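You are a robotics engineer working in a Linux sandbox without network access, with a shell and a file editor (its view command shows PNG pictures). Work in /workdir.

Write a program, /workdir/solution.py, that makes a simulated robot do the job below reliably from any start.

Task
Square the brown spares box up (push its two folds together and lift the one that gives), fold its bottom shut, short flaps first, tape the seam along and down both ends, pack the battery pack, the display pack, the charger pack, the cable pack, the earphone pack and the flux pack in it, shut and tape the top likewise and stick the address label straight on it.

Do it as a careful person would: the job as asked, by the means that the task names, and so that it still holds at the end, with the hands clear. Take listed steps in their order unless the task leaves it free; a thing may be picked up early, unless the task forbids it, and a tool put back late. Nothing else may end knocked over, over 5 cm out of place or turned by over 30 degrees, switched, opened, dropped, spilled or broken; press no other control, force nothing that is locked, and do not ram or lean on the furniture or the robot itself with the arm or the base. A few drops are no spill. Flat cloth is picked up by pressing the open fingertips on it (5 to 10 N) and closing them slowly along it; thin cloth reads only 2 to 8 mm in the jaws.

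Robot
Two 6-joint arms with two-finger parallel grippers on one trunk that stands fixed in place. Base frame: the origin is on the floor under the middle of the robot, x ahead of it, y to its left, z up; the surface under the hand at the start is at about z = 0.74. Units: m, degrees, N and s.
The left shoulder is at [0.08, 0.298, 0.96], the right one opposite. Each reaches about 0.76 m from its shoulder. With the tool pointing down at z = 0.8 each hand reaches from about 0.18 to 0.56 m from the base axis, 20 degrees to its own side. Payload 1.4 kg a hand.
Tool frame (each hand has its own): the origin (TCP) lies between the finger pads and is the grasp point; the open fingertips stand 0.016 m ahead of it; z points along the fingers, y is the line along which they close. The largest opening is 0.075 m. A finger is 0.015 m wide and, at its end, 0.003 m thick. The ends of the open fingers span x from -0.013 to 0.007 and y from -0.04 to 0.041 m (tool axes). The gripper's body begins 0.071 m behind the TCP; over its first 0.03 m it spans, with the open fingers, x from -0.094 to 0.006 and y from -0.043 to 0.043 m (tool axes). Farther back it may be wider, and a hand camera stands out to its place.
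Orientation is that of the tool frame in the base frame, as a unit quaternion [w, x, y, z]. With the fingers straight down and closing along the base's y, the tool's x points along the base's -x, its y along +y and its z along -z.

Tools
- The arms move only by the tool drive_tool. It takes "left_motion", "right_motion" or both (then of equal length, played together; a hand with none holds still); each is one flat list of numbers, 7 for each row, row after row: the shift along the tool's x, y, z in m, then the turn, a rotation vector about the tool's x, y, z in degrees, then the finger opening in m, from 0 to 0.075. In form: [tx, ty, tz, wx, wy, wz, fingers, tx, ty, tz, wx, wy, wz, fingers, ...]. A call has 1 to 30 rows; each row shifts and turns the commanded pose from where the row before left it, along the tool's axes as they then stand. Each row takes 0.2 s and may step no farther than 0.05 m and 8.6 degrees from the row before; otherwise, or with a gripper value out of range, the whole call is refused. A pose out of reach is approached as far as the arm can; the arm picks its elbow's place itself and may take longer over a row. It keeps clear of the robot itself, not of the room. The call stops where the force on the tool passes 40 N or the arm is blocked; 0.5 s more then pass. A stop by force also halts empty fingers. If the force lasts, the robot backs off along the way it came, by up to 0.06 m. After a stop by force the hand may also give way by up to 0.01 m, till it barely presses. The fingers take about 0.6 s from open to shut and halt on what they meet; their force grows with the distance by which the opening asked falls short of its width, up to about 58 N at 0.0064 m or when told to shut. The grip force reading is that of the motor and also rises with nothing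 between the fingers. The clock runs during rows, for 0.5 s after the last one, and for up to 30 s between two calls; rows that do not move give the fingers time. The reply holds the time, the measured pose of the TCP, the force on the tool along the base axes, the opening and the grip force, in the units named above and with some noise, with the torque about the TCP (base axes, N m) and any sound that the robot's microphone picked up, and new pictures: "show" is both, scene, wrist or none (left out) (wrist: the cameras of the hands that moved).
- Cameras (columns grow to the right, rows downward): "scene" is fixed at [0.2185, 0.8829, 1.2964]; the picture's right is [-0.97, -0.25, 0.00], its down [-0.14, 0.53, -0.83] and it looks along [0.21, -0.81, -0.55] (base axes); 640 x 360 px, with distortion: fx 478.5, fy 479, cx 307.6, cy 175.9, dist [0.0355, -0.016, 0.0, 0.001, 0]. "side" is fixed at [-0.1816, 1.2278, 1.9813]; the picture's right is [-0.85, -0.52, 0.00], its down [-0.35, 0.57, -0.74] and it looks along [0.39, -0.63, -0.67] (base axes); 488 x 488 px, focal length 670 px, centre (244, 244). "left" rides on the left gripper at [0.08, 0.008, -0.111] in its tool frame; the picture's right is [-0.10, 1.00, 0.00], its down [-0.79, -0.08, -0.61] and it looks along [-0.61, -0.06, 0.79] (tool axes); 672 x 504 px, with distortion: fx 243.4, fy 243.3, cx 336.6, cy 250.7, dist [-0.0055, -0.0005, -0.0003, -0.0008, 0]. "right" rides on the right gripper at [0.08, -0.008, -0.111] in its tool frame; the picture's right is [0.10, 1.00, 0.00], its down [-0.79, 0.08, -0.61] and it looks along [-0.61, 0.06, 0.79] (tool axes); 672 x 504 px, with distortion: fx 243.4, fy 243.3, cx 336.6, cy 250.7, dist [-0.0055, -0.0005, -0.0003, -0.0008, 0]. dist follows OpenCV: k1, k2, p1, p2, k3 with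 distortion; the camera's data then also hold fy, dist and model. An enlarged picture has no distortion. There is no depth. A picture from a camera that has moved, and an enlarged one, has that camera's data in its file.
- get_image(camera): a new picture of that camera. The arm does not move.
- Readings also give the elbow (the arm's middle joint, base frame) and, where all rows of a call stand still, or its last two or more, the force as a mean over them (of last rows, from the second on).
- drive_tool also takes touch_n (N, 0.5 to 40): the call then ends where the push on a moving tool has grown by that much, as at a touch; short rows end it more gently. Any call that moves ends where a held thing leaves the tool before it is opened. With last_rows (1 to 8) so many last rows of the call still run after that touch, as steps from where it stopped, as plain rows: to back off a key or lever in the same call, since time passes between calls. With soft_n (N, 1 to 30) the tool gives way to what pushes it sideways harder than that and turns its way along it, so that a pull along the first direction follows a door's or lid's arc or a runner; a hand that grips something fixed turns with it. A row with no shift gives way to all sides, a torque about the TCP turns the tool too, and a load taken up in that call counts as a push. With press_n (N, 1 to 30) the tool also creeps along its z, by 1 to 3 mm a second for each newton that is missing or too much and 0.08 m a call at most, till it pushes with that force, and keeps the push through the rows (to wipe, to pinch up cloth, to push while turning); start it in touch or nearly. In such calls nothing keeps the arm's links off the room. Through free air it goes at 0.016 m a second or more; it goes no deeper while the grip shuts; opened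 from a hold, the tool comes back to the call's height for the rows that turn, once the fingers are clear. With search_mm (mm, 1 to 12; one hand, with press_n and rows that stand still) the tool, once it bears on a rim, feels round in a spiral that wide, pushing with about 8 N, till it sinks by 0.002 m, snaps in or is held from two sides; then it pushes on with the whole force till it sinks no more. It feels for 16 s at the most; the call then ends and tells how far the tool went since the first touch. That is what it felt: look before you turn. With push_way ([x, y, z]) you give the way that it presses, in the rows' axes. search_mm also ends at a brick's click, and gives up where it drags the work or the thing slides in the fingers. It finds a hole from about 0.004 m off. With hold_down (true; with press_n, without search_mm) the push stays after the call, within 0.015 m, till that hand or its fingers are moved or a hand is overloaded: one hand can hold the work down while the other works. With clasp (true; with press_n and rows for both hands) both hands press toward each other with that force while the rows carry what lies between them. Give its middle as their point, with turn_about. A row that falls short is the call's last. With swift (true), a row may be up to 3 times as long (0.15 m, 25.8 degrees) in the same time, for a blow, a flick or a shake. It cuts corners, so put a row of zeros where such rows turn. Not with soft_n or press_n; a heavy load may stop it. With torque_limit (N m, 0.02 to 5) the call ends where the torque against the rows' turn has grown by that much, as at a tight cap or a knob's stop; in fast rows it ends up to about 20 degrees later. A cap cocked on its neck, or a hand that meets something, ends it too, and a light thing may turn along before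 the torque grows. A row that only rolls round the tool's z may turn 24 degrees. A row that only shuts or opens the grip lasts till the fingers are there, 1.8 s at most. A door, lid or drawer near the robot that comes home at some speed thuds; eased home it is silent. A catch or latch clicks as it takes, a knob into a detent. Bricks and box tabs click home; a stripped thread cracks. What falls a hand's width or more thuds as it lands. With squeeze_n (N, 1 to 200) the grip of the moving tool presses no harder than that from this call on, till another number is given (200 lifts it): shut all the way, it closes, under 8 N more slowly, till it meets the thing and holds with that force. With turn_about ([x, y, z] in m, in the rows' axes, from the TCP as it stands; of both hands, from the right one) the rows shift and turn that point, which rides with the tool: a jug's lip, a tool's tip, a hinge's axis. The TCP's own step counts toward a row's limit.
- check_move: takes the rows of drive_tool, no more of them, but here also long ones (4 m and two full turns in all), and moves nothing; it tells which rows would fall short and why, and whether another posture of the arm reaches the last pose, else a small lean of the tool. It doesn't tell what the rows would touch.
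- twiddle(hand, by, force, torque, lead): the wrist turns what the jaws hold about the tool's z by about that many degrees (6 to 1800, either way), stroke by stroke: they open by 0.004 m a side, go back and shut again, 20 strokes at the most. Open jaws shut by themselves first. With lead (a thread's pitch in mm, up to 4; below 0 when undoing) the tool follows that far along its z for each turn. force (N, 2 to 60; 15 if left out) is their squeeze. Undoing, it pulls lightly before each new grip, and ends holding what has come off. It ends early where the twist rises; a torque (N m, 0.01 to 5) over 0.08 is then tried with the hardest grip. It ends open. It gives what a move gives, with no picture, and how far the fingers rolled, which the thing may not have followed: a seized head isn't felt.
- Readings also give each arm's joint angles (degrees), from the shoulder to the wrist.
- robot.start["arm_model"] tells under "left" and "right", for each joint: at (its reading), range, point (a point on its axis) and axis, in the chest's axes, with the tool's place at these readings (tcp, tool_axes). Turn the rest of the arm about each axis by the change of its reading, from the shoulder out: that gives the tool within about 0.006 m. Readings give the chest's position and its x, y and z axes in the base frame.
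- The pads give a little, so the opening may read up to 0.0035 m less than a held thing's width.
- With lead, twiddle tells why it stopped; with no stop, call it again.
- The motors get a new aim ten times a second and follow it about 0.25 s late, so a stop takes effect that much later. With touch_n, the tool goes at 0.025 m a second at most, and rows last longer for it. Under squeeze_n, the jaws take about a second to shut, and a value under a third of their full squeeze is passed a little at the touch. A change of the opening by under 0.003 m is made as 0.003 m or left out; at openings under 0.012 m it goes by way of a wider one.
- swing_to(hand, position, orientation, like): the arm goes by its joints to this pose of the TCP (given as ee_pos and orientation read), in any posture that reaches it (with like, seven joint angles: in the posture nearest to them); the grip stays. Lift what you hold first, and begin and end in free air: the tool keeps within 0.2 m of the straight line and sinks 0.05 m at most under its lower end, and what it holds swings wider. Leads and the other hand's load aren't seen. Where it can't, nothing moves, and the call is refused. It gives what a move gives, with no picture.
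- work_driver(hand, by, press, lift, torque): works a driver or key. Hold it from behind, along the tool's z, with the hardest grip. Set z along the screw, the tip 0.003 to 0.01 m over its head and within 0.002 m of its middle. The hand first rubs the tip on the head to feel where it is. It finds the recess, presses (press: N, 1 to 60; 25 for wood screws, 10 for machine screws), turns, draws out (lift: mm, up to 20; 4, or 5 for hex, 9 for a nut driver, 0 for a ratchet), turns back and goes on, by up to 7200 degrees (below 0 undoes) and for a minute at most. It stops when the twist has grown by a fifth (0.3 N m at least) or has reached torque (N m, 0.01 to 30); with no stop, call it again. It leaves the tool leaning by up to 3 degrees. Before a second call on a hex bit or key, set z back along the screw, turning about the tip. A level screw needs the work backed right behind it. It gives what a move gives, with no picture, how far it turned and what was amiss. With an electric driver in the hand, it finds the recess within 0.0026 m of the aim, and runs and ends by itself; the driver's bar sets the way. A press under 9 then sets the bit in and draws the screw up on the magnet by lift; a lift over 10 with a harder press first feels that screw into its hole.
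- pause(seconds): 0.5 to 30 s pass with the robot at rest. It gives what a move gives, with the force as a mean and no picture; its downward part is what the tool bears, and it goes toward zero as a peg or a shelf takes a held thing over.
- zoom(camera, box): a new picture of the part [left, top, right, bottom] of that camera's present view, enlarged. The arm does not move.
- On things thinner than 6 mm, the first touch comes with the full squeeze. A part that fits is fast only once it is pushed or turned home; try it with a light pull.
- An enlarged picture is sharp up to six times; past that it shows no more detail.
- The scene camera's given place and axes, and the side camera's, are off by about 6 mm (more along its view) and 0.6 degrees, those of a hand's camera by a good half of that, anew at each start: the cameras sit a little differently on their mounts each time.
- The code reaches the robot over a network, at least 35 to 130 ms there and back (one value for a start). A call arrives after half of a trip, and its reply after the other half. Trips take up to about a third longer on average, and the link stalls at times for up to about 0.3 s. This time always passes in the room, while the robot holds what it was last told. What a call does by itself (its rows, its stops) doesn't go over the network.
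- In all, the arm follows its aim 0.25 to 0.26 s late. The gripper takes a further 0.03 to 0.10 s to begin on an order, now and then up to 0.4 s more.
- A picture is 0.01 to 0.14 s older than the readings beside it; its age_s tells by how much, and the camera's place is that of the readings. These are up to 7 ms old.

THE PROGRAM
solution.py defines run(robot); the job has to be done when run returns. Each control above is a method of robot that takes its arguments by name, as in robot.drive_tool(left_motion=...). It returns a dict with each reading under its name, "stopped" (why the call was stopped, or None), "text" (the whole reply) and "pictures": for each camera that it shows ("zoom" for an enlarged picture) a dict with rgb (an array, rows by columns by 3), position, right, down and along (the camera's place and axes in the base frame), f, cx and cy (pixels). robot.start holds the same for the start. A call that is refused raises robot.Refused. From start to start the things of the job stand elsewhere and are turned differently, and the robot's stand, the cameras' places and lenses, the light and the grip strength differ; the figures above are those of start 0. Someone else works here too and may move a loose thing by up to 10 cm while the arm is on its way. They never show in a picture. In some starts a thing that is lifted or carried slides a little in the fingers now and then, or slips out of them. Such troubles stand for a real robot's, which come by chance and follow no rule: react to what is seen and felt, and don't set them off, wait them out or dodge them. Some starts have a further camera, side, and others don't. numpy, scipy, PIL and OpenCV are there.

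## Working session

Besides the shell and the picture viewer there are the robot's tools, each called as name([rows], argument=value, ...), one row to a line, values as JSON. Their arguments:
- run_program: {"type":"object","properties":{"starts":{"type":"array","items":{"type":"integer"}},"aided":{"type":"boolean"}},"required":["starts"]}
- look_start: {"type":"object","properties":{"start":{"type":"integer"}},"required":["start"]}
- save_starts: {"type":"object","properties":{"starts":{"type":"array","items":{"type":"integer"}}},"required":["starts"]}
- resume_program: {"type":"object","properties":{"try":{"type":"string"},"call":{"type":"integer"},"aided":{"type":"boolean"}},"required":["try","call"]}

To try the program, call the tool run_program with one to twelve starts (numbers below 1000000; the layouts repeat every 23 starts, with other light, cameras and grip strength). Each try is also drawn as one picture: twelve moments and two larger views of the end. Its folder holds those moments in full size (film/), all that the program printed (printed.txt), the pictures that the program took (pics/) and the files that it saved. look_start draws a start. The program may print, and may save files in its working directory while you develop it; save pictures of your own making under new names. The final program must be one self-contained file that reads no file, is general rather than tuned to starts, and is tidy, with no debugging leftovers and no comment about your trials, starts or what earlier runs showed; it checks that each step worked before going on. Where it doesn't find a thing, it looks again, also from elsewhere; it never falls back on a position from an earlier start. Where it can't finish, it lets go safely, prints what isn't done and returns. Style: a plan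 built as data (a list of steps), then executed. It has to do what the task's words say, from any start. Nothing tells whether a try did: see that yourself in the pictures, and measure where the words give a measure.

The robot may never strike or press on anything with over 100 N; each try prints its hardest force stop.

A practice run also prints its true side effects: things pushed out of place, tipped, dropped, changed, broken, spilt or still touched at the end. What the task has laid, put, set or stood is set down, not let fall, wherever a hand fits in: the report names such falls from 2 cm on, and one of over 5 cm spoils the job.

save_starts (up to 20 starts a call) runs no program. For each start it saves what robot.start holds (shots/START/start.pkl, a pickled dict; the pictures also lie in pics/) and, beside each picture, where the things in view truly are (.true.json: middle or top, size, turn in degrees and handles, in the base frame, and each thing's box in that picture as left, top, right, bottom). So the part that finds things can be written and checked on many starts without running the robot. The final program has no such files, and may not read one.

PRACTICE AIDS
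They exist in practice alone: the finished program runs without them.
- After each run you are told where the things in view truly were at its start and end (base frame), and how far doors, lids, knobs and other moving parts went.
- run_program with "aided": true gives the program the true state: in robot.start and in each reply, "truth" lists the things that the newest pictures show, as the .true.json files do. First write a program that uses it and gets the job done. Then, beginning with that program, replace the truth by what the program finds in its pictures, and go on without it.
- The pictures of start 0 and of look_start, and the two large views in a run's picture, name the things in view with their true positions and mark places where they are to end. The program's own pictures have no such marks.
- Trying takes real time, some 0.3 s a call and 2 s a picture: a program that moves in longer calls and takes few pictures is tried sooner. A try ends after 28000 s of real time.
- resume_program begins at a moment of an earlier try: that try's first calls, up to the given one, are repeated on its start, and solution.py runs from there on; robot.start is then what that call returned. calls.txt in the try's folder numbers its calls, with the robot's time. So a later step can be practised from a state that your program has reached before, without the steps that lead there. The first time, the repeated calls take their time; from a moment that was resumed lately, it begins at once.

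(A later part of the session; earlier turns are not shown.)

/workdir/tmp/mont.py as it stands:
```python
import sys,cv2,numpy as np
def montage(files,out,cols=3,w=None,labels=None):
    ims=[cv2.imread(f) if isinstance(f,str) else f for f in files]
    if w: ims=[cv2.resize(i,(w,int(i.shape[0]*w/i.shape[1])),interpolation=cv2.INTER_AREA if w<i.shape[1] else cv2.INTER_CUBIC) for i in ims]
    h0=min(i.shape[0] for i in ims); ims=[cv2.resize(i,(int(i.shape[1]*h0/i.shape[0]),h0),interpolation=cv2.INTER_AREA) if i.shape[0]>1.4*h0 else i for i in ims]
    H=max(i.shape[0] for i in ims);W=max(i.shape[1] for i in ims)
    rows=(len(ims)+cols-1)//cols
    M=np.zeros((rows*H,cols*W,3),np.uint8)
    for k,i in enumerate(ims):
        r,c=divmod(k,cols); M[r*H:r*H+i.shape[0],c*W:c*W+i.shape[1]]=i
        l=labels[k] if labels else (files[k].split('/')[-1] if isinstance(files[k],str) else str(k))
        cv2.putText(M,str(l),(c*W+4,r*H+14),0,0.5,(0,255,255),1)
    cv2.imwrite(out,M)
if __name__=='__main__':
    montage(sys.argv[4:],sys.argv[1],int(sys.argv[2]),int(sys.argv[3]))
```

```bash
cd /workdir && ls && cat src/kin.py && cat src/ctl0.py
```

```text
exp
mk.py
mk.sh
pics
runs
shots
solution.py
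src
start0
tmp
import numpy as np, cv2, json, pickle
from scipy.spatial.transform import Rotation as Rot
np.set_printoptions(suppress=True,precision=4,linewidth=220)
def V(*a): return np.array(a,float)
def unit(v): v=np.asarray(v,float); return v/np.linalg.norm(v)
def quat2R(q): return Rot.from_quat([q[1],q[2],q[3],q[0]]).as_matrix()
def expm(v): return cv2.Rodrigues(np.radians(np.asarray(v,float)))[0]
def rot(axis,deg): return expm(unit(axis)*deg)
def rvec(R): return np.degrees(Rot.from_matrix(R).as_rotvec())
def cross(a,b): return V(a[1]*b[2]-a[2]*b[1],a[2]*b[0]-a[0]*b[2],a[0]*b[1]-a[1]*b[0])
def frame(z,x):
    z=unit(z); x=np.array(x,float); x=unit(x-z*(x@z))
    return np.column_stack([x,cross(z,x),z])
def az(a): return V(np.cos(np.radians(a)),np.sin(np.radians(a)),0)
def sind(a): return np.sin(np.radians(a))
def cosd(a): return np.cos(np.radians(a))
X,Y,Z=np.eye(3)
DOWN=frame(-Z,-X)
SIDE={'left':1.0,'right':-1.0}
LO=V(-148,-88,2,-88,2,-118); HI=V(173,118,175,88,178,118)
LINKS=[V(0.02,0,0),V(0,0,0.264),V(0.245,0,0.06),V(0.074,0,0),V(0,0,0),V(0.1663,0,-0.044)]
REST=V(0,0,90,0,90,0)
def chain(h,q):
    """joint points, joint axes and the tool pose for six joint readings"""
    s=-SIDE[h]; p=V(0.06,0.3*SIDE[h],0.96); R=np.eye(3); pts=[]; axes=[]
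    for axis,a,link in zip((s*Z,Y,Y,Y,-s*Z,s*X),q-REST,LINKS):
        pts.append(p); axes.append(R@axis); R=R@expm(axis*a); p=p+R@link
    return np.array(pts),np.array(axes),p,R@np.array([[0,0,1],[0,1,0],[-1,0,0.]])
def fk(h,q): return chain(h,q)[2:]
def ik(h,p,R):
    """joint readings and the least margin to a limit in degrees (negative: out of reach)"""
    s=-SIDE[h]
    W=p-0.1663*R[:,2]-0.044*R[:,0]-V(0.06,0.3*SIDE[h],0.96)
    a=np.arctan2(W[1],W[0]); e=V(np.cos(a),np.sin(a),0); n=V(-e[1],e[0],0)
    z=R[:,2]; pitch=np.arctan2(-z[2],z@e); yaw=np.arcsin(np.clip(z@n,-1,1))
    r=np.hypot(W[0],W[1])-0.02-0.074*np.cos(pitch); v=W[2]+0.074*np.sin(pitch)
    l1,l2=0.264,np.hypot(0.245,0.06); d=np.hypot(r,v)
    over=d-(l1+l2-0.002); d=np.clip(d,0.03,l1+l2-0.002)
    q2=np.pi/2-np.arctan2(v,r)-np.arccos(np.clip((l1*l1+d*d-l2*l2)/(2*l1*d),-1,1))
    q3=np.pi-np.arccos(np.clip((l1*l1+l2*l2-d*d)/(2*l1*l2),-1,1))+np.arctan2(0.06,0.245)
    q4=pitch-q2-(q3-np.pi/2)
    u=e*np.cos(pitch)-Z*np.sin(pitch); up=cross(u,n)
    roll=np.arctan2(-R[:,0]@cross(z,up),-R[:,0]@up)
    q=np.degrees([s*a,q2,q3,q4,np.pi/2-s*yaw,s*roll]); q[3]=(q[3]+180)%360-180
    return q,min((q-LO).min(),(HI-q).min(),-over*1000)
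def six(q7): return np.delete(np.array(q7,float),2)
def torques(h,q,point,force):
    """joint torques of a force that acts on the tool at a point (tool frame)"""
    pts,axes,p,R=chain(h,q)
    return np.einsum('ij,ij->i',axes,np.cross(p+R@point-pts,force))
BAND=V(0.25,1.0,0.8,1.12,1.05,0.75)
STIFF=np.radians(1)*V(80,80,80,10,10,10)
TIP=V(0,0,0.016)
class B:
    def __init__(s,robot):
        s.r=robot; s.last=robot.start; s.T={}; s.n=0; s.pics=[]
        s.load={h:None for h in SIDE}
        if RESUME:
            st=RESUME; s.n=st['n']; s.g=st['g']; s.T=st['T']; s.fixed=st['fixed']; s.last=st['last']
            s.aim={h:np.array(q) for h,q in st['aim'].items()}; s.want={h:np.array(q) for h,q in st['want'].items()}
            s.load={h:l and (l[0],np.array(l[1])) for h,l in st['load'].items()}
        else:
            s.fixed={c:{k:(v.tolist() if hasattr(v,'tolist') else v) for k,v in P.items() if k!='rgb'} for c,P in robot.start['pictures'].items()}
            s.aim={h:s.q(h) for h in SIDE}; s.want={h:s.q(h) for h in SIDE}; s.g={h:0.075 for h in SIDE}
        s.note(robot.start)
    def save(s):
        with open('state.jsonl','a') as f: f.write(json.dumps(dict(n=s.n,g=s.g,aim={h:q.tolist() for h,q in s.aim.items()},want={h:q.tolist() for h,q in s.want.items()},load={h:l and (l[0],l[1].tolist()) for h,l in s.load.items()},T=s.T,fixed=s.fixed,last={k:v for k,v in s.last.items() if k not in('pictures','text','truth','arm_model')}))+'\n')
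    def note(s,r):
        for t in r.get('truth',[]) or []: s.T[t['name'].replace('brown spares ','')]=t
    def q(s,h): return ik(h,np.array(s.last[h+'_ee_pos']),quat2R(s.last[h+'_orientation']))[0]*0.5+0.5*six(s.last[h+'_joint angles'])
    def pose(s,h): return fk(h,s.q(h))
    def goal(s,h): return fk(h,s.want[h])
    def rep(s,tag,hs=('left','right')):
        for h in hs:
            p,R=s.pose(h); cp,cR=s.goal(h)
            print(f"[{s.n}] {tag} {h[0]} tip={(p+R@TIP).round(3)} e={((p-cp)*1000).round(0)} re={rvec(R@cR.T).round(0)} F={s.last[h+'_force']} g={s.last[h+'_grip_width']}")
    def call(s,name,**a):
        s.n+=1; r=getattr(s.r,name)(**a); s.note(r)
        if 'left_ee_pos' in r: s.last=r
        if name!='zoom':
            ex=[l for l in r['text'].split('\n') if not l.startswith(('left','right','chest','clock','taken','stops so far','heard'))]
            if ex: print('   TEXT',ex)
        for c,P in (r.get('pictures') or {}).items():
            cam=a.get('camera',c)
            with open('shots.pkl','ab') as f: pickle.dump(dict(P,cam=cam,n=s.n,q={h:s.q(h) for h in SIDE},aim=dict(s.aim),g={h:s.last[h+'_grip_width'] for h in SIDE},truth=r.get('truth')),f)
        s.save()
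        return r
    def zoom(s,cam,p,half):
        if cam in SIDE:
            t,R=s.pose(cam); sg=SIDE[cam]
            P=dict(position=t+R@V(0.08,0.008*sg,-0.111),right=R@V(-0.1*sg,1,0),down=R@V(-0.79,-0.08*sg,-0.61),along=R@V(-0.61,-0.06*sg,0.79),f=243.4,cx=336.6,cy=250.7); w,hh=672,504
        else: P={k:np.array(v) for k,v in s.fixed[cam].items()}; hh,w=(360,640) if cam=='scene' else (488,488)
        d=np.array(p)-P['position']; z=d@P['along']; u=P['cx']+P['f']*(d@P['right'])/z; v=P['cy']+P['f']*(d@P['down'])/z
        a=min(max(P['f']*half/z,w/12),w/2-1); b=a*hh/w
        u=np.clip(u,a,w-a); v=np.clip(v,b,hh-b)
        return s.call('zoom',camera=cam,box=[int(u-a),int(v-b),int(u+a),int(v+b)])
    def move(s,step=0.03,turn=7,show=None,n=None,push={},**goals):
        N=1
        for h,(p,R,*g) in goals.items():
            p0,R0=s.goal(h)
            N=max(N,int(np.ceil(np.linalg.norm(np.array(p)-p0)/step)),int(np.ceil(np.linalg.norm(rvec(R0.T@R))/turn)))
        if n: N=n
        paths={}
        for h,(p,R,*g) in goals.items():
            p0,R0=s.goal(h); rv=rvec(R0.T@R)
            paths[h]=[(p0+(np.array(p)-p0)*k/N,R0@expm(rv*k/N),g[0] if g else s.g[h]) for k in range(1,N+1)]
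        return s.play(paths,show,push)
    def play(s,paths,show=None,push={}):
        J={}
        for h,P in paths.items():
            sol=[ik(h,p,R) for p,R,*_ in P]; m=[x[1] for x in sol]
            if min(m)<0: print('   REACH',h,np.argmin(m),len(m),round(min(m)),sol[np.argmin(m)][0].round(0))
            J[h]=[(x[0],w[2],w[3] if len(w)>3 else push.get(h)) for x,w in zip(sol,P)]
        return s.joints(J,show)
    def swing(s,show=None,**goals):
        N=max(int(np.abs(q-s.want[h]).max()/6)+1 for h,q in goals.items())
        return s.joints({h:[(s.want[h]+(q-s.want[h])*k/N,s.g[h],None) for k in range(1,N+1)] for h,q in goals.items()},show)
    def joints(s,J,show=None,**kw):
        A={}
        for h,P in J.items():
            at=s.q(h); lead=None; A[h]=[]
            for q,g,f in P:
                ff=np.zeros(6)
                if s.load[h]: ff+=torques(h,q,s.load[h][1],s.load[h][0]*Z)/STIFF
                if f is not None: ff+=torques(h,q,f[0],f[1])/STIFF
                go=np.abs(q-at)>0.08
                lead=np.where(go,BAND*0.95*np.sign(q-at),0 if lead is None else lead); at=np.where(go,q,at)
                A[h].append((np.clip(q+lead+ff,LO+0.3,HI-0.3),g))
            s.want[h]=P[-1][0]
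        return s.send(A,show,**kw)
    def send(s,A,show=None,**kw):
        rows={h:[] for h in A}; aims={h:[] for h in A}; prev=dict(s.aim)
        for k in range(len(next(iter(A.values())))):
            m=1
            for h in A:
                (p0,R0),(p,R)=fk(h,prev[h]),fk(h,A[h][k][0])
                m=max(m,int(np.linalg.norm(p-p0)/0.045)+1,int(np.linalg.norm(rvec(R0.T@R))/8)+1)
            for h in A:
                q0=prev[h]
                for i in range(1,m+1):
                    q=q0+(A[h][k][0]-q0)*i/m; (p0,R0),(p,R)=fk(h,prev[h]),fk(h,q)
                    rows[h].append([*(R0.T@(p-p0)),*rvec(R0.T@R),A[h][k][1]]); aims[h].append(q); prev[h]=q
        N=len(next(iter(rows.values())))
        for i in range(0,N,30):
            a=dict(kw)
            for h in A:
                a[h+'_motion']=[float(v) for r in rows[h][i:i+30] for v in r]; s.aim[h]=aims[h][i:i+30][-1]; s.g[h]=rows[h][i:i+30][-1][6]
            if show and i+30>=N: a['show']=show
            s.call('drive_tool',**a)
            if s.last['stopped']:
                print('   STOP',s.last['stopped'])
                for h in SIDE: s.aim[h]=s.q(h); s.want[h]=s.q(h)
                s.save(); break
        return s.last
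    def grip(s,h,g,show=None,**kw): return s.send({h:[(s.aim[h],g)]*2},show,**kw)
    def trim(s,*hs,show=None):
        """feeds the remaining joint errors back"""
        A={}
        for h in hs:
            e=s.want[h]-s.q(h); A[h]=[(s.aim[h]+e,s.g[h])]*2
        return s.send(A,show)
def tipP(t,R): return t-R@TIP,R
def boxrep(b,cam='scene'):
    old=b.T; b.T={}
    b.call('get_image',camera=cam); T=b.T; b.T={**old,**T}
    t=T.get('box',{}); N={k.replace('back','kack'):v['now'] for k,v in T.items() if 'now' in v}
    th=[v if 'kack' not in k else round(180-v,1) for k,v in N.items() if 'wall' in k]
    print('   box',t.get('centre'),t.get('yaw'),t.get('tilt'),'th',th[:1],' '.join(f"{''.join(w[0] for w in k.split()[1:3]).upper()}={v:.0f}" for k,v in sorted(N.items()) if 'flap' in k and abs(v)>2))
ROLLER=V(0.1415,-0.0505,0)
def grasp(beta,gx=-0.07,flip=False):
    z=V(sind(beta),0,-cosd(beta)); x=V(-cosd(beta),0,-sind(beta))
    return V(gx,-0.018,-0.009),frame(z,-x if flip else x)
def gunR(d,n):
    gx=-Z*cosd(n)+d*sind(n); gy=-Z*sind(n)-d*cosd(n)
    return np.column_stack([gx,gy,cross(gx,gy)])
def tool(G,roller,Rg): return roller+Rg@(G[0]-ROLLER),Rg@G[1]
```

```bash
cd /workdir && cat exp/h.py && cat exp/e33.py && cat mk.py && cat tmp/m.py && cat tmp/vis.py
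```

```text
def look(b,pic=False):
    b.T={k:v for k,v in b.T.items() if not k.startswith('box')}; b.call('get_image',camera='side'); T=dict(b.T); boxrep(b); b.T={**T,**b.T}
    t=b.T.get('box inside')
    if t: print('   inside',t['top'],t['yaw'])
def tip(b,h): p,R=b.pose(h); return p+R@TIP
def boxpose(b,hinge=0.909):
    t=b.T['box inside']; c=V(*t['top']); c[2]=hinge; u=az(t['yaw']); u*=-np.sign(u[1]); return c,u,cross(Z,u)
def clasp(b,m,u,gap,F=0,**k):
    v=cross(Z,u); H=lambda s: frame(s*u*0.6-0.75*Z+0.33*v,-v)
    b.move(left=(*tipP(m-(0.1135+gap)*u,H(1)),0),right=(*tipP(m+(0.1135+gap)*u,H(-1)),0),push=dict(left=(TIP,F*u),right=(TIP,-F*u)),**k)
GF=grasp(0,-0.05,True); RT=GF[1].T@(ROLLER-GF[0])
def gunrep(b,tag,c,u,cam='scene'):
    v=cross(Z,u); m,M=b.pose('right'); Rg=M@GF[1].T; r=m+M@RT-c
    old=b.T.pop('red tape gun',None); b.call('get_image',camera=cam); t=b.T.get('red tape gun'); s=''
    if t:
        hd=V(*t['handles'][0]); g=V(*t['centre']); pc=m+Rg@(-GF[0]); ph=m+Rg@(V(-0.094,-0.018,0)-GF[0])
        s=f" centre err {((g-pc)@np.column_stack([u,v,Z])*1000).round()} handle err {((hd-ph)@np.column_stack([u,v,Z])*1000).round()}"
    F=V(*b.last['right_force']); bx=b.T['box']; 
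    print(f"[{b.n}] {tag} roller uvz={(V(r@u,r@v,r[2])*1000).round()} n={np.degrees(np.arctan2(-Rg[2,1],-Rg[2,0])):.0f} Fuvz={V(F@u,F@v,F[2]).round(0)}{s} box {bx['centre']} {bx['yaw']} {bx['tilt']}",' '.join(f"{k[4].upper()}={t['now']:.0f}" for k,t in b.T.items() if k.startswith(('box front','box back')) and 'flap' in k and t['now']>5))
def lookat(b,h,cam,target,half=0.1,roll=0):
    """places the camera at cam, with the target in the clear upper part of the view"""
    a=unit(target-cam); side=unit(cross(Z,a)); 
    z=rot(side,-62)@a; R=frame(z,-cross(z,side)); 
    if R[2,0]>0: R=frame(z,cross(z,side))
    p=cam-R@V(0.08,0,-0.111); q,m=ik(h,p,R); print('lookat',q.round(),round(m)); b.swing(**{h:q}); b.zoom(h,target,half)
def compliance(h,q,point):
    J=np.array([torques(h,q,point,e) for e in np.eye(3)]); return np.radians(J/STIFF@J.T)
class Roll:
    """closed-loop roller: place along the path and sideways held by an adapted force, a set force along the normal"""
    def __init__(s,b,c,u): s.b=b; s.c=c; s.u=u; s.v=cross(Z,u); s.T=0; s.S=0; s.log=[]
    def at(s):
        m,M=s.b.pose('right'); r=m+M@RT-s.c; return V(r@s.u,r@s.v,r[2])
    def world(s,a): return a[0]*s.u+a[1]*s.v+a[2]*Z
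    def step(s,p,a,n,N,gain=0.6,free=False,rows=1):
        """p: place (u,v,z); a: the normal's angle, 0 first wall, 90 top, 180 last wall"""
        b=s.b; nr=V(cosd(a),0,sind(a)); t=V(-sind(a),0,cosd(a)); p=np.array(p,float)
        if not free: p=p+nr*np.clip((s.at()-p)@nr,-0.012,0.012)
        F=s.world(-N*nr+s.T*t+s.S*Y)
        b.play(dict(right=[(*tool(GF,s.c+s.world(p),gunR(-s.u,n)),0,(RT,F))]*rows))
        e=p-s.at(); e-=nr*(e@nr); dF=np.linalg.solve(compliance('right',b.want['right'],RT),s.world(e))
        Fm=V(*b.last['right_force'])+V(0,0,3.6); snd=[l[7:] for l in b.last['text'].split('\n') if l.startswith('heard')]
        print(f"{b.n} a={a:.0f} n={n:.0f} at={(s.at()*1000).round()} e={e@t*1000:.0f},{e[1]*1000:.0f} N={N:.1f} T={s.T:.1f} S={s.S:.1f} Fn={Fm@s.world(nr):.0f} Ft={Fm@s.world(t):.0f}",*snd)
        s.T+=gain*dF@s.world(t); s.S+=gain*dF@s.v
        return e@t
def fit(h,t,z,x,need=8):
    """tool pose with the tips at t, leaned forward as far as the wrist needs it"""
    e=unit((t-V(0.06,0.3*SIDE[h],0))*V(1,1,0)); best=None
    for lean in np.arange(0,0.8,0.04):
        R=frame(unit(z)+lean*e,x); m=ik(h,*tipP(t,R))[1]
        if m>=need: return tipP(t,R)
        if best is None or m>best[0]: best=m,R
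    return tipP(t,best[1])
def clasp(b,m,u,gap,F=0,**k):
    v=cross(Z,u)
    b.move(left=(*fit('left',m-(0.1135+gap)*u,u*0.6-0.75*Z+0.2*v,-v),0),right=(*fit('right',m+(0.1135+gap)*u,-u*0.6-0.75*Z+0.2*v,-v),0),push=dict(left=(TIP,F*u),right=(TIP,-F*u)),**k)
def servo(b,F,gain=0.6,fmax=14,rows=1,tag='',**goals):
    b.play({h:[(t-R@o,R,g,(o,F[h]))]*rows for h,(t,R,g,o) in goals.items()}); s=''
    for h,(t,R,g,o) in goals.items():
        p,M=b.pose(h); e=t-(p+M@o); s+=f' {h[0]} e={(e@b.A*1000).round()} F={(F[h]@b.A).round(1)}'
        f=F[h]+gain*np.linalg.solve(compliance(h,b.want[h],o),e); F[h]=f*min(1,fmax/np.linalg.norm(f))
    print(b.n,tag,s)
def put(t,R,g,o): return t-R@o,R,g
def point(b,h,o): p,M=b.pose(h); return p+M@o
def fold(b,c,w,H,R,g,o,beta,S,Rs,gs,os,r=0.055,half=0.075):
    """folds the flap on the side w of the box with hand H while S backs the other wall"""
    u=cross(w,Z); back=c-(half+0.002)*w-0.012*Z; f=1.5; fr=fu=0; Fs=np.zeros(3); phi=-6; shift=0
    off=lambda p: 0.002+(0.075-r)*np.tan(np.radians(max(beta-p,0)))
    for k in range(40):
        aim=min(phi+12,93); e=Z*cosd(aim)-w*sind(aim); n=w*cosd(aim)+Z*sind(aim)
        hinge=c+(half+shift)*w; t=hinge+r*e+off(aim)*n
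        model=np.interp(aim,[0,10,50],[0,2,6]); F=-(f+model)*n+fr*e+fu*u
        b.play({H:[(t-R@o,R,g,(o,F))],S:[(back-Rs@os,Rs,gs,(os,Fs-w*(F@w)*0.85))]})
        es=back-point(b,S,os); shift=np.clip(-es@w,-0.02,0.02); d=point(b,H,o)-c-(half+shift)*w
        raw=np.degrees(np.arctan2(-d@w,d[2])); rad=np.hypot(d@w,d[2]); P=np.arange(-30,120.); last=phi
        phi=np.interp(raw,P-np.degrees(np.arctan2([off(p) for p in P],r)),P)
        er=(np.hypot(r,off(phi))-rad)*(Z*cosd(phi)-w*sind(phi))-u*(d@u)
        dF=0.6*np.linalg.solve(compliance(H,b.want[H],o),er); fr=np.clip(fr+dF@e,-4,4); fu=np.clip(fu+dF@u,-3,3)
        f=np.clip(f+0.12*(8-(phi-last)),-3,8)
        Fs=Fs+0.4*np.linalg.solve(compliance(S,b.want[S],os),es); Fs=np.clip(Fs,-3,3)
        print(f'{b.n} phi={phi:.0f} r={rad*1000:.0f} u={d@u*1000:.0f} shift={shift*1000:.0f} f={f+model:.1f} fr={fr:.1f} Fs={(Fs@b.A).round(1)}')
        if k%4==3: boxrep(b)
        if phi>80 and phi-last<1.5: break
    b.call('pause',seconds=3); boxrep(b)
    t=point(b,H,o); b.move(**{H:put(t,R,g,o),S:put(back-0.02*w,Rs,gs,os)},n=2); b.move(**{H:put(t+0.075*Z,R,g,o)},step=0.015)
def holdA(b,c,u,at=-0.02,N=22):
    v=cross(Z,u); R=frame(u*sind(45)-Z*cosd(45),-u); t=c+at*u
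    b.move(left=put(t+0.075*Z,R,0.07,TIP)); b.move(left=put(t+0.04*Z,R,0.07,TIP),step=0.012)
    F=np.zeros(3)
    for z,f,g in((0.03,2,0.07),(0.02,7,0.06),(0.01,12,0.05),(0,16,0.044),(0,N,0.044)):
        b.play(dict(left=[(*put(t+z*Z,R,g,TIP),(TIP,F-f*Z))]*2)); e=(t-tip(b,'left')); print(b.n,'hold',(e@b.A*1000).round(),end=''); e[2]=0
        F+=0.6*np.linalg.solve(compliance('left',b.want['left'],TIP),e); boxrep(b)
def pickgun(b,gun):
    H='right'; g=V(*gun['centre']); Rg=rot(Z,gun['yaw']); p,R=g+Rg@GF[0],Rg@GF[1]
    b.move(right=(V(0.34,-0.16,1.0),frame(-Z+0.4*X,-X),0.05))
    q=ik(H,p+0.1*Z,R)[0]; b.swing(right=q); b.move(right=(p+0.03*Z,R)); b.move(right=(p-0.002*Z,R),step=0.008); b.grip(H,0); b.rep('grip',[H])
    b.load[H]=(4.8,V(0.08,0,0))
    b.move(right=(p+0.14*Z,R))
def holdB(b,c,u,at=-0.01,N=18):
    v=cross(Z,u); R=frame(u*0.45-Z-0.55*v,-u); t=c+at*u+0.058*v; p,M=b.goal('left')
    b.move(left=(p,M),n=2); b.move(left=(p+0.015*Z,M),n=1); b.move(left=put(t+0.015*Z,R,0,TIP)); b.move(left=put(t+0.002*Z,R,0,TIP),n=2)
    F=np.zeros(3)
    for f in (3,9,N):
        b.play(dict(left=[(*put(t,R,0,TIP),(TIP,F-f*Z))]*2)); e=(t-tip(b,'left')); print(b.n,'holdB',(e@b.A*1000).round()); e[2]=0
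        F+=0.6*np.linalg.solve(compliance('left',b.want['left'],TIP),e)
def parkgun(b,gun):
    H='right'; g=V(*gun['centre']); Rg=rot(Z,gun['yaw']); p,R=g+Rg@GF[0],Rg@GF[1]
    b.swing(right=ik(H,p+0.16*Z,R)[0]); b.move(right=(p+0.03*Z,R)); b.rep('above',[H]); b.move(right=(p,R),step=0.006); b.load[H]=None; b.move(right=(p,R),n=3); b.rep('down',[H])
    b.grip(H,0.05); b.move(right=(p+0.1*Z,R)); b.swing(right=ik(H,V(0.34,-0.2,1.0),frame(-Z+0.4*X,-X))[0])
def shove(b,c0,yaw0,c1,yaw1,z,F=3):
    u=az(yaw0); m=V(*c0[:2],z)
    clasp(b,m+V(0,0,0.99-z),u,0.04); clasp(b,m,u,0.015); clasp(b,m,u,0,F,n=3)
    for k in np.linspace(0,1,int(abs(yaw1-yaw0)/8)+3)[1:]: clasp(b,V(*(c0[:2]+(c1[:2]-c0[:2])*k),z),az(yaw0+(yaw1-yaw0)*k),0,F,n=2)
    m=V(*c1[:2],z); u=az(yaw1); clasp(b,m,u,0.02,n=3); return m,u
def yawof(u): return np.degrees(np.arctan2(u[1],u[0]))
def home(b,*hs): b.move(**{h:(V(0.33,0.24*SIDE[h],1.0),frame(-Z+0.4*X,-X)) for h in hs})
def pick(b,t,off=0.008,depth=0.009):
    c=V(*t['centre']); top=c+Z*t['size'][2]/2; e=unit((c-V(0.06,0.3,0))*V(1,1,0)); best=None
    for lean in range(0,45,3):
        for k in (90,-90):
            x=az(t['yaw']+k); R=frame(-Z*cosd(lean)+x*np.sign(x@e)*sind(lean),x); p=tipP(top+off*x-depth*Z,R)[0]; m=min(ik('left',p+dz*Z,R)[1] for dz in(0,0.04))
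            if best is None or m>best[0]: best=m,p,R,lean
        if best[0]>5: break
    m,p,R,lean=best; print('pick',t['name'],round(m),lean); b.g['left']=0.07
    up=fit('left',p+0.2*Z,R[:,2],R[:,0]); b.swing(left=ik('left',*up)[0]); b.move(left=(p+0.035*Z,R)); b.move(left=(p,R),step=0.012); b.trim('left'); b.rep('at',['left'])
    b.grip('left',0,squeeze_n=14); b.move(left=(p+0.04*Z,R)); b.move(left=up); print('   held',b.last['left_grip_width'],b.last['left_grasp_force'])
def place(b,c,u,du,row,z,g):
    v=cross(Z,u); x=row*v; R=frame(-Z+0.16*x+0.0*u,x); t=V(*c[:2],0)+du*u; H='left'
    b.swing(left=ik(H,*fit(H,t+0.02*x+0.96*Z,R[:,2],x))[0]); b.move(left=fit(H,t+0.025*x+0.89*Z,R[:,2],x,4)); b.move(left=fit(H,t+0.04*x+0.85*Z,R[:,2],x,4),step=0.015); b.move(left=tipP(t+0.04*x+max(z,0.8)*Z,R),step=0.012); b.trim(H)
    b.move(left=tipP(t+0.04*x+z*Z,R),step=0.008); b.rep('low',[H]); b.zoom('scene',c,0.16)
    b.grip(H,g+0.006); b.move(left=fit(H,t+0.04*x+0.85*Z,R[:,2],x,4),step=0.02); b.move(left=fit(H,t+0.025*x+0.96*Z,R[:,2],x))
def boxpose(b,hinge=0.909):
    t=b.T['box']; u=az(t['yaw']); u*=-np.sign(u[1]); v=cross(Z,u); f=V(*t['centre'])
    o=[V(*b.T[k]['centre']) for k in('box left wall','box back wall','box right wall') if k in b.T][0]
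    c=f+0.0755*v*np.sign((o-f)@v); c[2]=hinge; return c,u,v
def run(robot):
    b=B(robot)
    c,u,v=boxpose(b,0.84); m,u=shove(b,c,yawof(u),V(0.41,-0.02,0),-36,0.79); clasp(b,m+0.2*Z,u,0.04); home(b,'left','right'); look(b)
    c,u,v=boxpose(b,0.84)
    for name,du,row,z in (('battery',-0.029,1,0.768),('display',0.029,1,0.768),('charger',-0.027,-1,0.772),('cable',0,1,0.792),('earphone',0.028,-1,0.772),('flux',0,-1,0.807)):
        t=b.T[name+' pack']; pick(b,t); place(b,c,u,du,row,z,t['size'][0]); b.call('get_image',camera='left'); look(b); c,u,v=boxpose(b,0.84)
        t=b.T[name+' pack']; print('   ->',((V(*t['centre'])-c*V(1,1,0))@np.column_stack([u,v,Z])).round(3),t['yaw'],t['tilt'])
#!/usr/bin/env python3
"""mk.py [-r RUN CALL] files..."""
import sys,glob,json
a=sys.argv[1:]; res=None
if a[0]=='-r':
    d=[r for r in glob.glob('runs/*') if int(r.split('/')[1].split('_')[0])==int(a[1])][0]
    res=[s for s in map(json.loads,open(d+'/state.jsonl')) if s['n']==int(a[2])][-1]; a=a[3:]; print(d)
open('solution.py','w').write(f'RESUME={res!r}\n'+''.join(open(f).read() for f in a))
#!/usr/bin/env python3
"""m.py RUN cols width [indices|all|name filters]: montage of a run's pictures (after the start's)"""
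import sys,glob,os
sys.path.insert(0,'/workdir/tmp')
from mont import montage
if os.path.exists('tmp/m.png'): os.remove('tmp/m.png')
run=sys.argv[1]
runs=sorted(glob.glob('runs/*'),key=lambda r:int(r.split('/')[1].split('_')[0]))
d=runs[int(run)] if run.startswith('-') else [r for r in runs if int(r.split('/')[1].split('_')[0])==int(run)][0]
F=[f for f in sorted(glob.glob(d+'/pics/*.png')) if not os.path.basename(f).startswith('000')]
sel=sys.argv[4:]
if sel and sel[0]=='film': 
    F=sorted(glob.glob(d+'/film/*.png')); sel=sel[1:]
elif sel and sel[0]=='own':
    F=sorted(f for f in glob.glob(d+'/*.png')+glob.glob(d+'/*.jpg') if 'film' not in f); sel=sel[1:]
out=[]
for s in sel or ['all']:
    if s=='all': out+=F
    elif ':' in s: a,b=s.split(':'); out+=F[int(a) if a else None:int(b) if b else None]
    elif s.lstrip('-').isdigit(): out.append(F[int(s)])
    else: out+=[f for f in F if s in os.path.basename(f)]
print(d,len(F),len(out))
montage(out,'tmp/m.png',int(sys.argv[2]),int(sys.argv[3]),[f'{F.index(f)}:{os.path.basename(f)[:-4]}' for f in out])
exec(open('/workdir/src/kin.py').read())
def load(f):
    P=json.load(open(f.replace('.png','.json'))); P={k:(np.array(v) if isinstance(v,list) else v) for k,v in P.items()}
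    P['bgr']=cv2.imread(f); P['rgb']=P['bgr'][...,::-1].copy(); return P
def proj(P,X):
    d=np.asarray(X)-P['position']; z=d@P['along']; x=d@P['right']/z; y=d@P['down']/z
    if 'dist' in P:
        k1,k2,p1,p2,k3=P['dist']; r2=x*x+y*y; k=1+k1*r2+k2*r2**2+k3*r2**3
        x,y=x*k+2*p1*x*y+p2*(r2+2*x*x),y*k+p1*(r2+2*y*y)+2*p2*x*y
    return np.stack([P['cx']+P['f']*x,P['cy']+P.get('fy',P['f'])*y],-1)
def rect(P,o,ex,ey,xr,yr,res=0.00025,grid=0.01):
    xs=np.arange(*xr,res); ys=np.arange(yr[1],yr[0],-res)
    G=o+xs[None,:,None]*ex+ys[:,None,None]*ey; uv=proj(P,G).astype(np.float32)
    im=cv2.remap(P['bgr'],uv[...,0],uv[...,1],cv2.INTER_CUBIC)
    if grid:
        ov=im.copy()
        for x in np.arange(np.ceil(xr[0]/grid)*grid,xr[1],grid):
            u=int(round((x-xr[0])/res)); cv2.line(ov,(u,0),(u,9999),(255,255,0),1); cv2.putText(im,f'{x*1000:.0f}',(u-8,10),0,0.33,(255,0,0))
        for y in np.arange(np.ceil(yr[0]/grid)*grid,yr[1],grid):
            v=int(round((yr[1]-y)/res)); cv2.line(ov,(0,v),(9999,v),(255,255,0),1); cv2.putText(im,f'{y*1000:.0f}',(0,v+3),0,0.33,(255,0,0))
        im=cv2.addWeighted(im,0.75,ov,0.25,0)
    return im
import glob
def rundir(n,start=None):
    return [r for r in sorted(glob.glob('/workdir/runs/*')) if int(r.split('/')[-1].split('_')[0])==n and (start is None or r.endswith(f'start{start}'))][0]
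def shots(n,start=None):
    out=[]
    with open(rundir(n,start)+'/shots.pkl','rb') as f:
        while True:
            try: out.append(pickle.load(f))
            except EOFError: break
    for P in out: P['bgr']=P['rgb'][...,::-1].copy()
    return out
import sys; sys.path.insert(0,'/workdir/tmp')
from mont import montage
def strip(run,cam='scene',box=(180,0,430,220),sel=slice(None),cols=4,f=1.5,start=None):
    ims=[]
    for P in [P for P in shots(run,start) if P['cam']==cam and 'dist' in P][sel]:
        im=cv2.resize(P['bgr'][box[1]:box[3],box[0]:box[2]],None,fx=f,fy=f,interpolation=cv2.INTER_CUBIC); cv2.putText(im,str(P['n']),(3,14),0,0.5,(0,255,255)); ims.append(im)
    while len(ims)%cols: ims.append(ims[0]*0)
    cv2.imwrite('/workdir/tmp/m.png',np.vstack([np.hstack(ims[i:i+cols]) for i in range(0,len(ims),cols)]))
```

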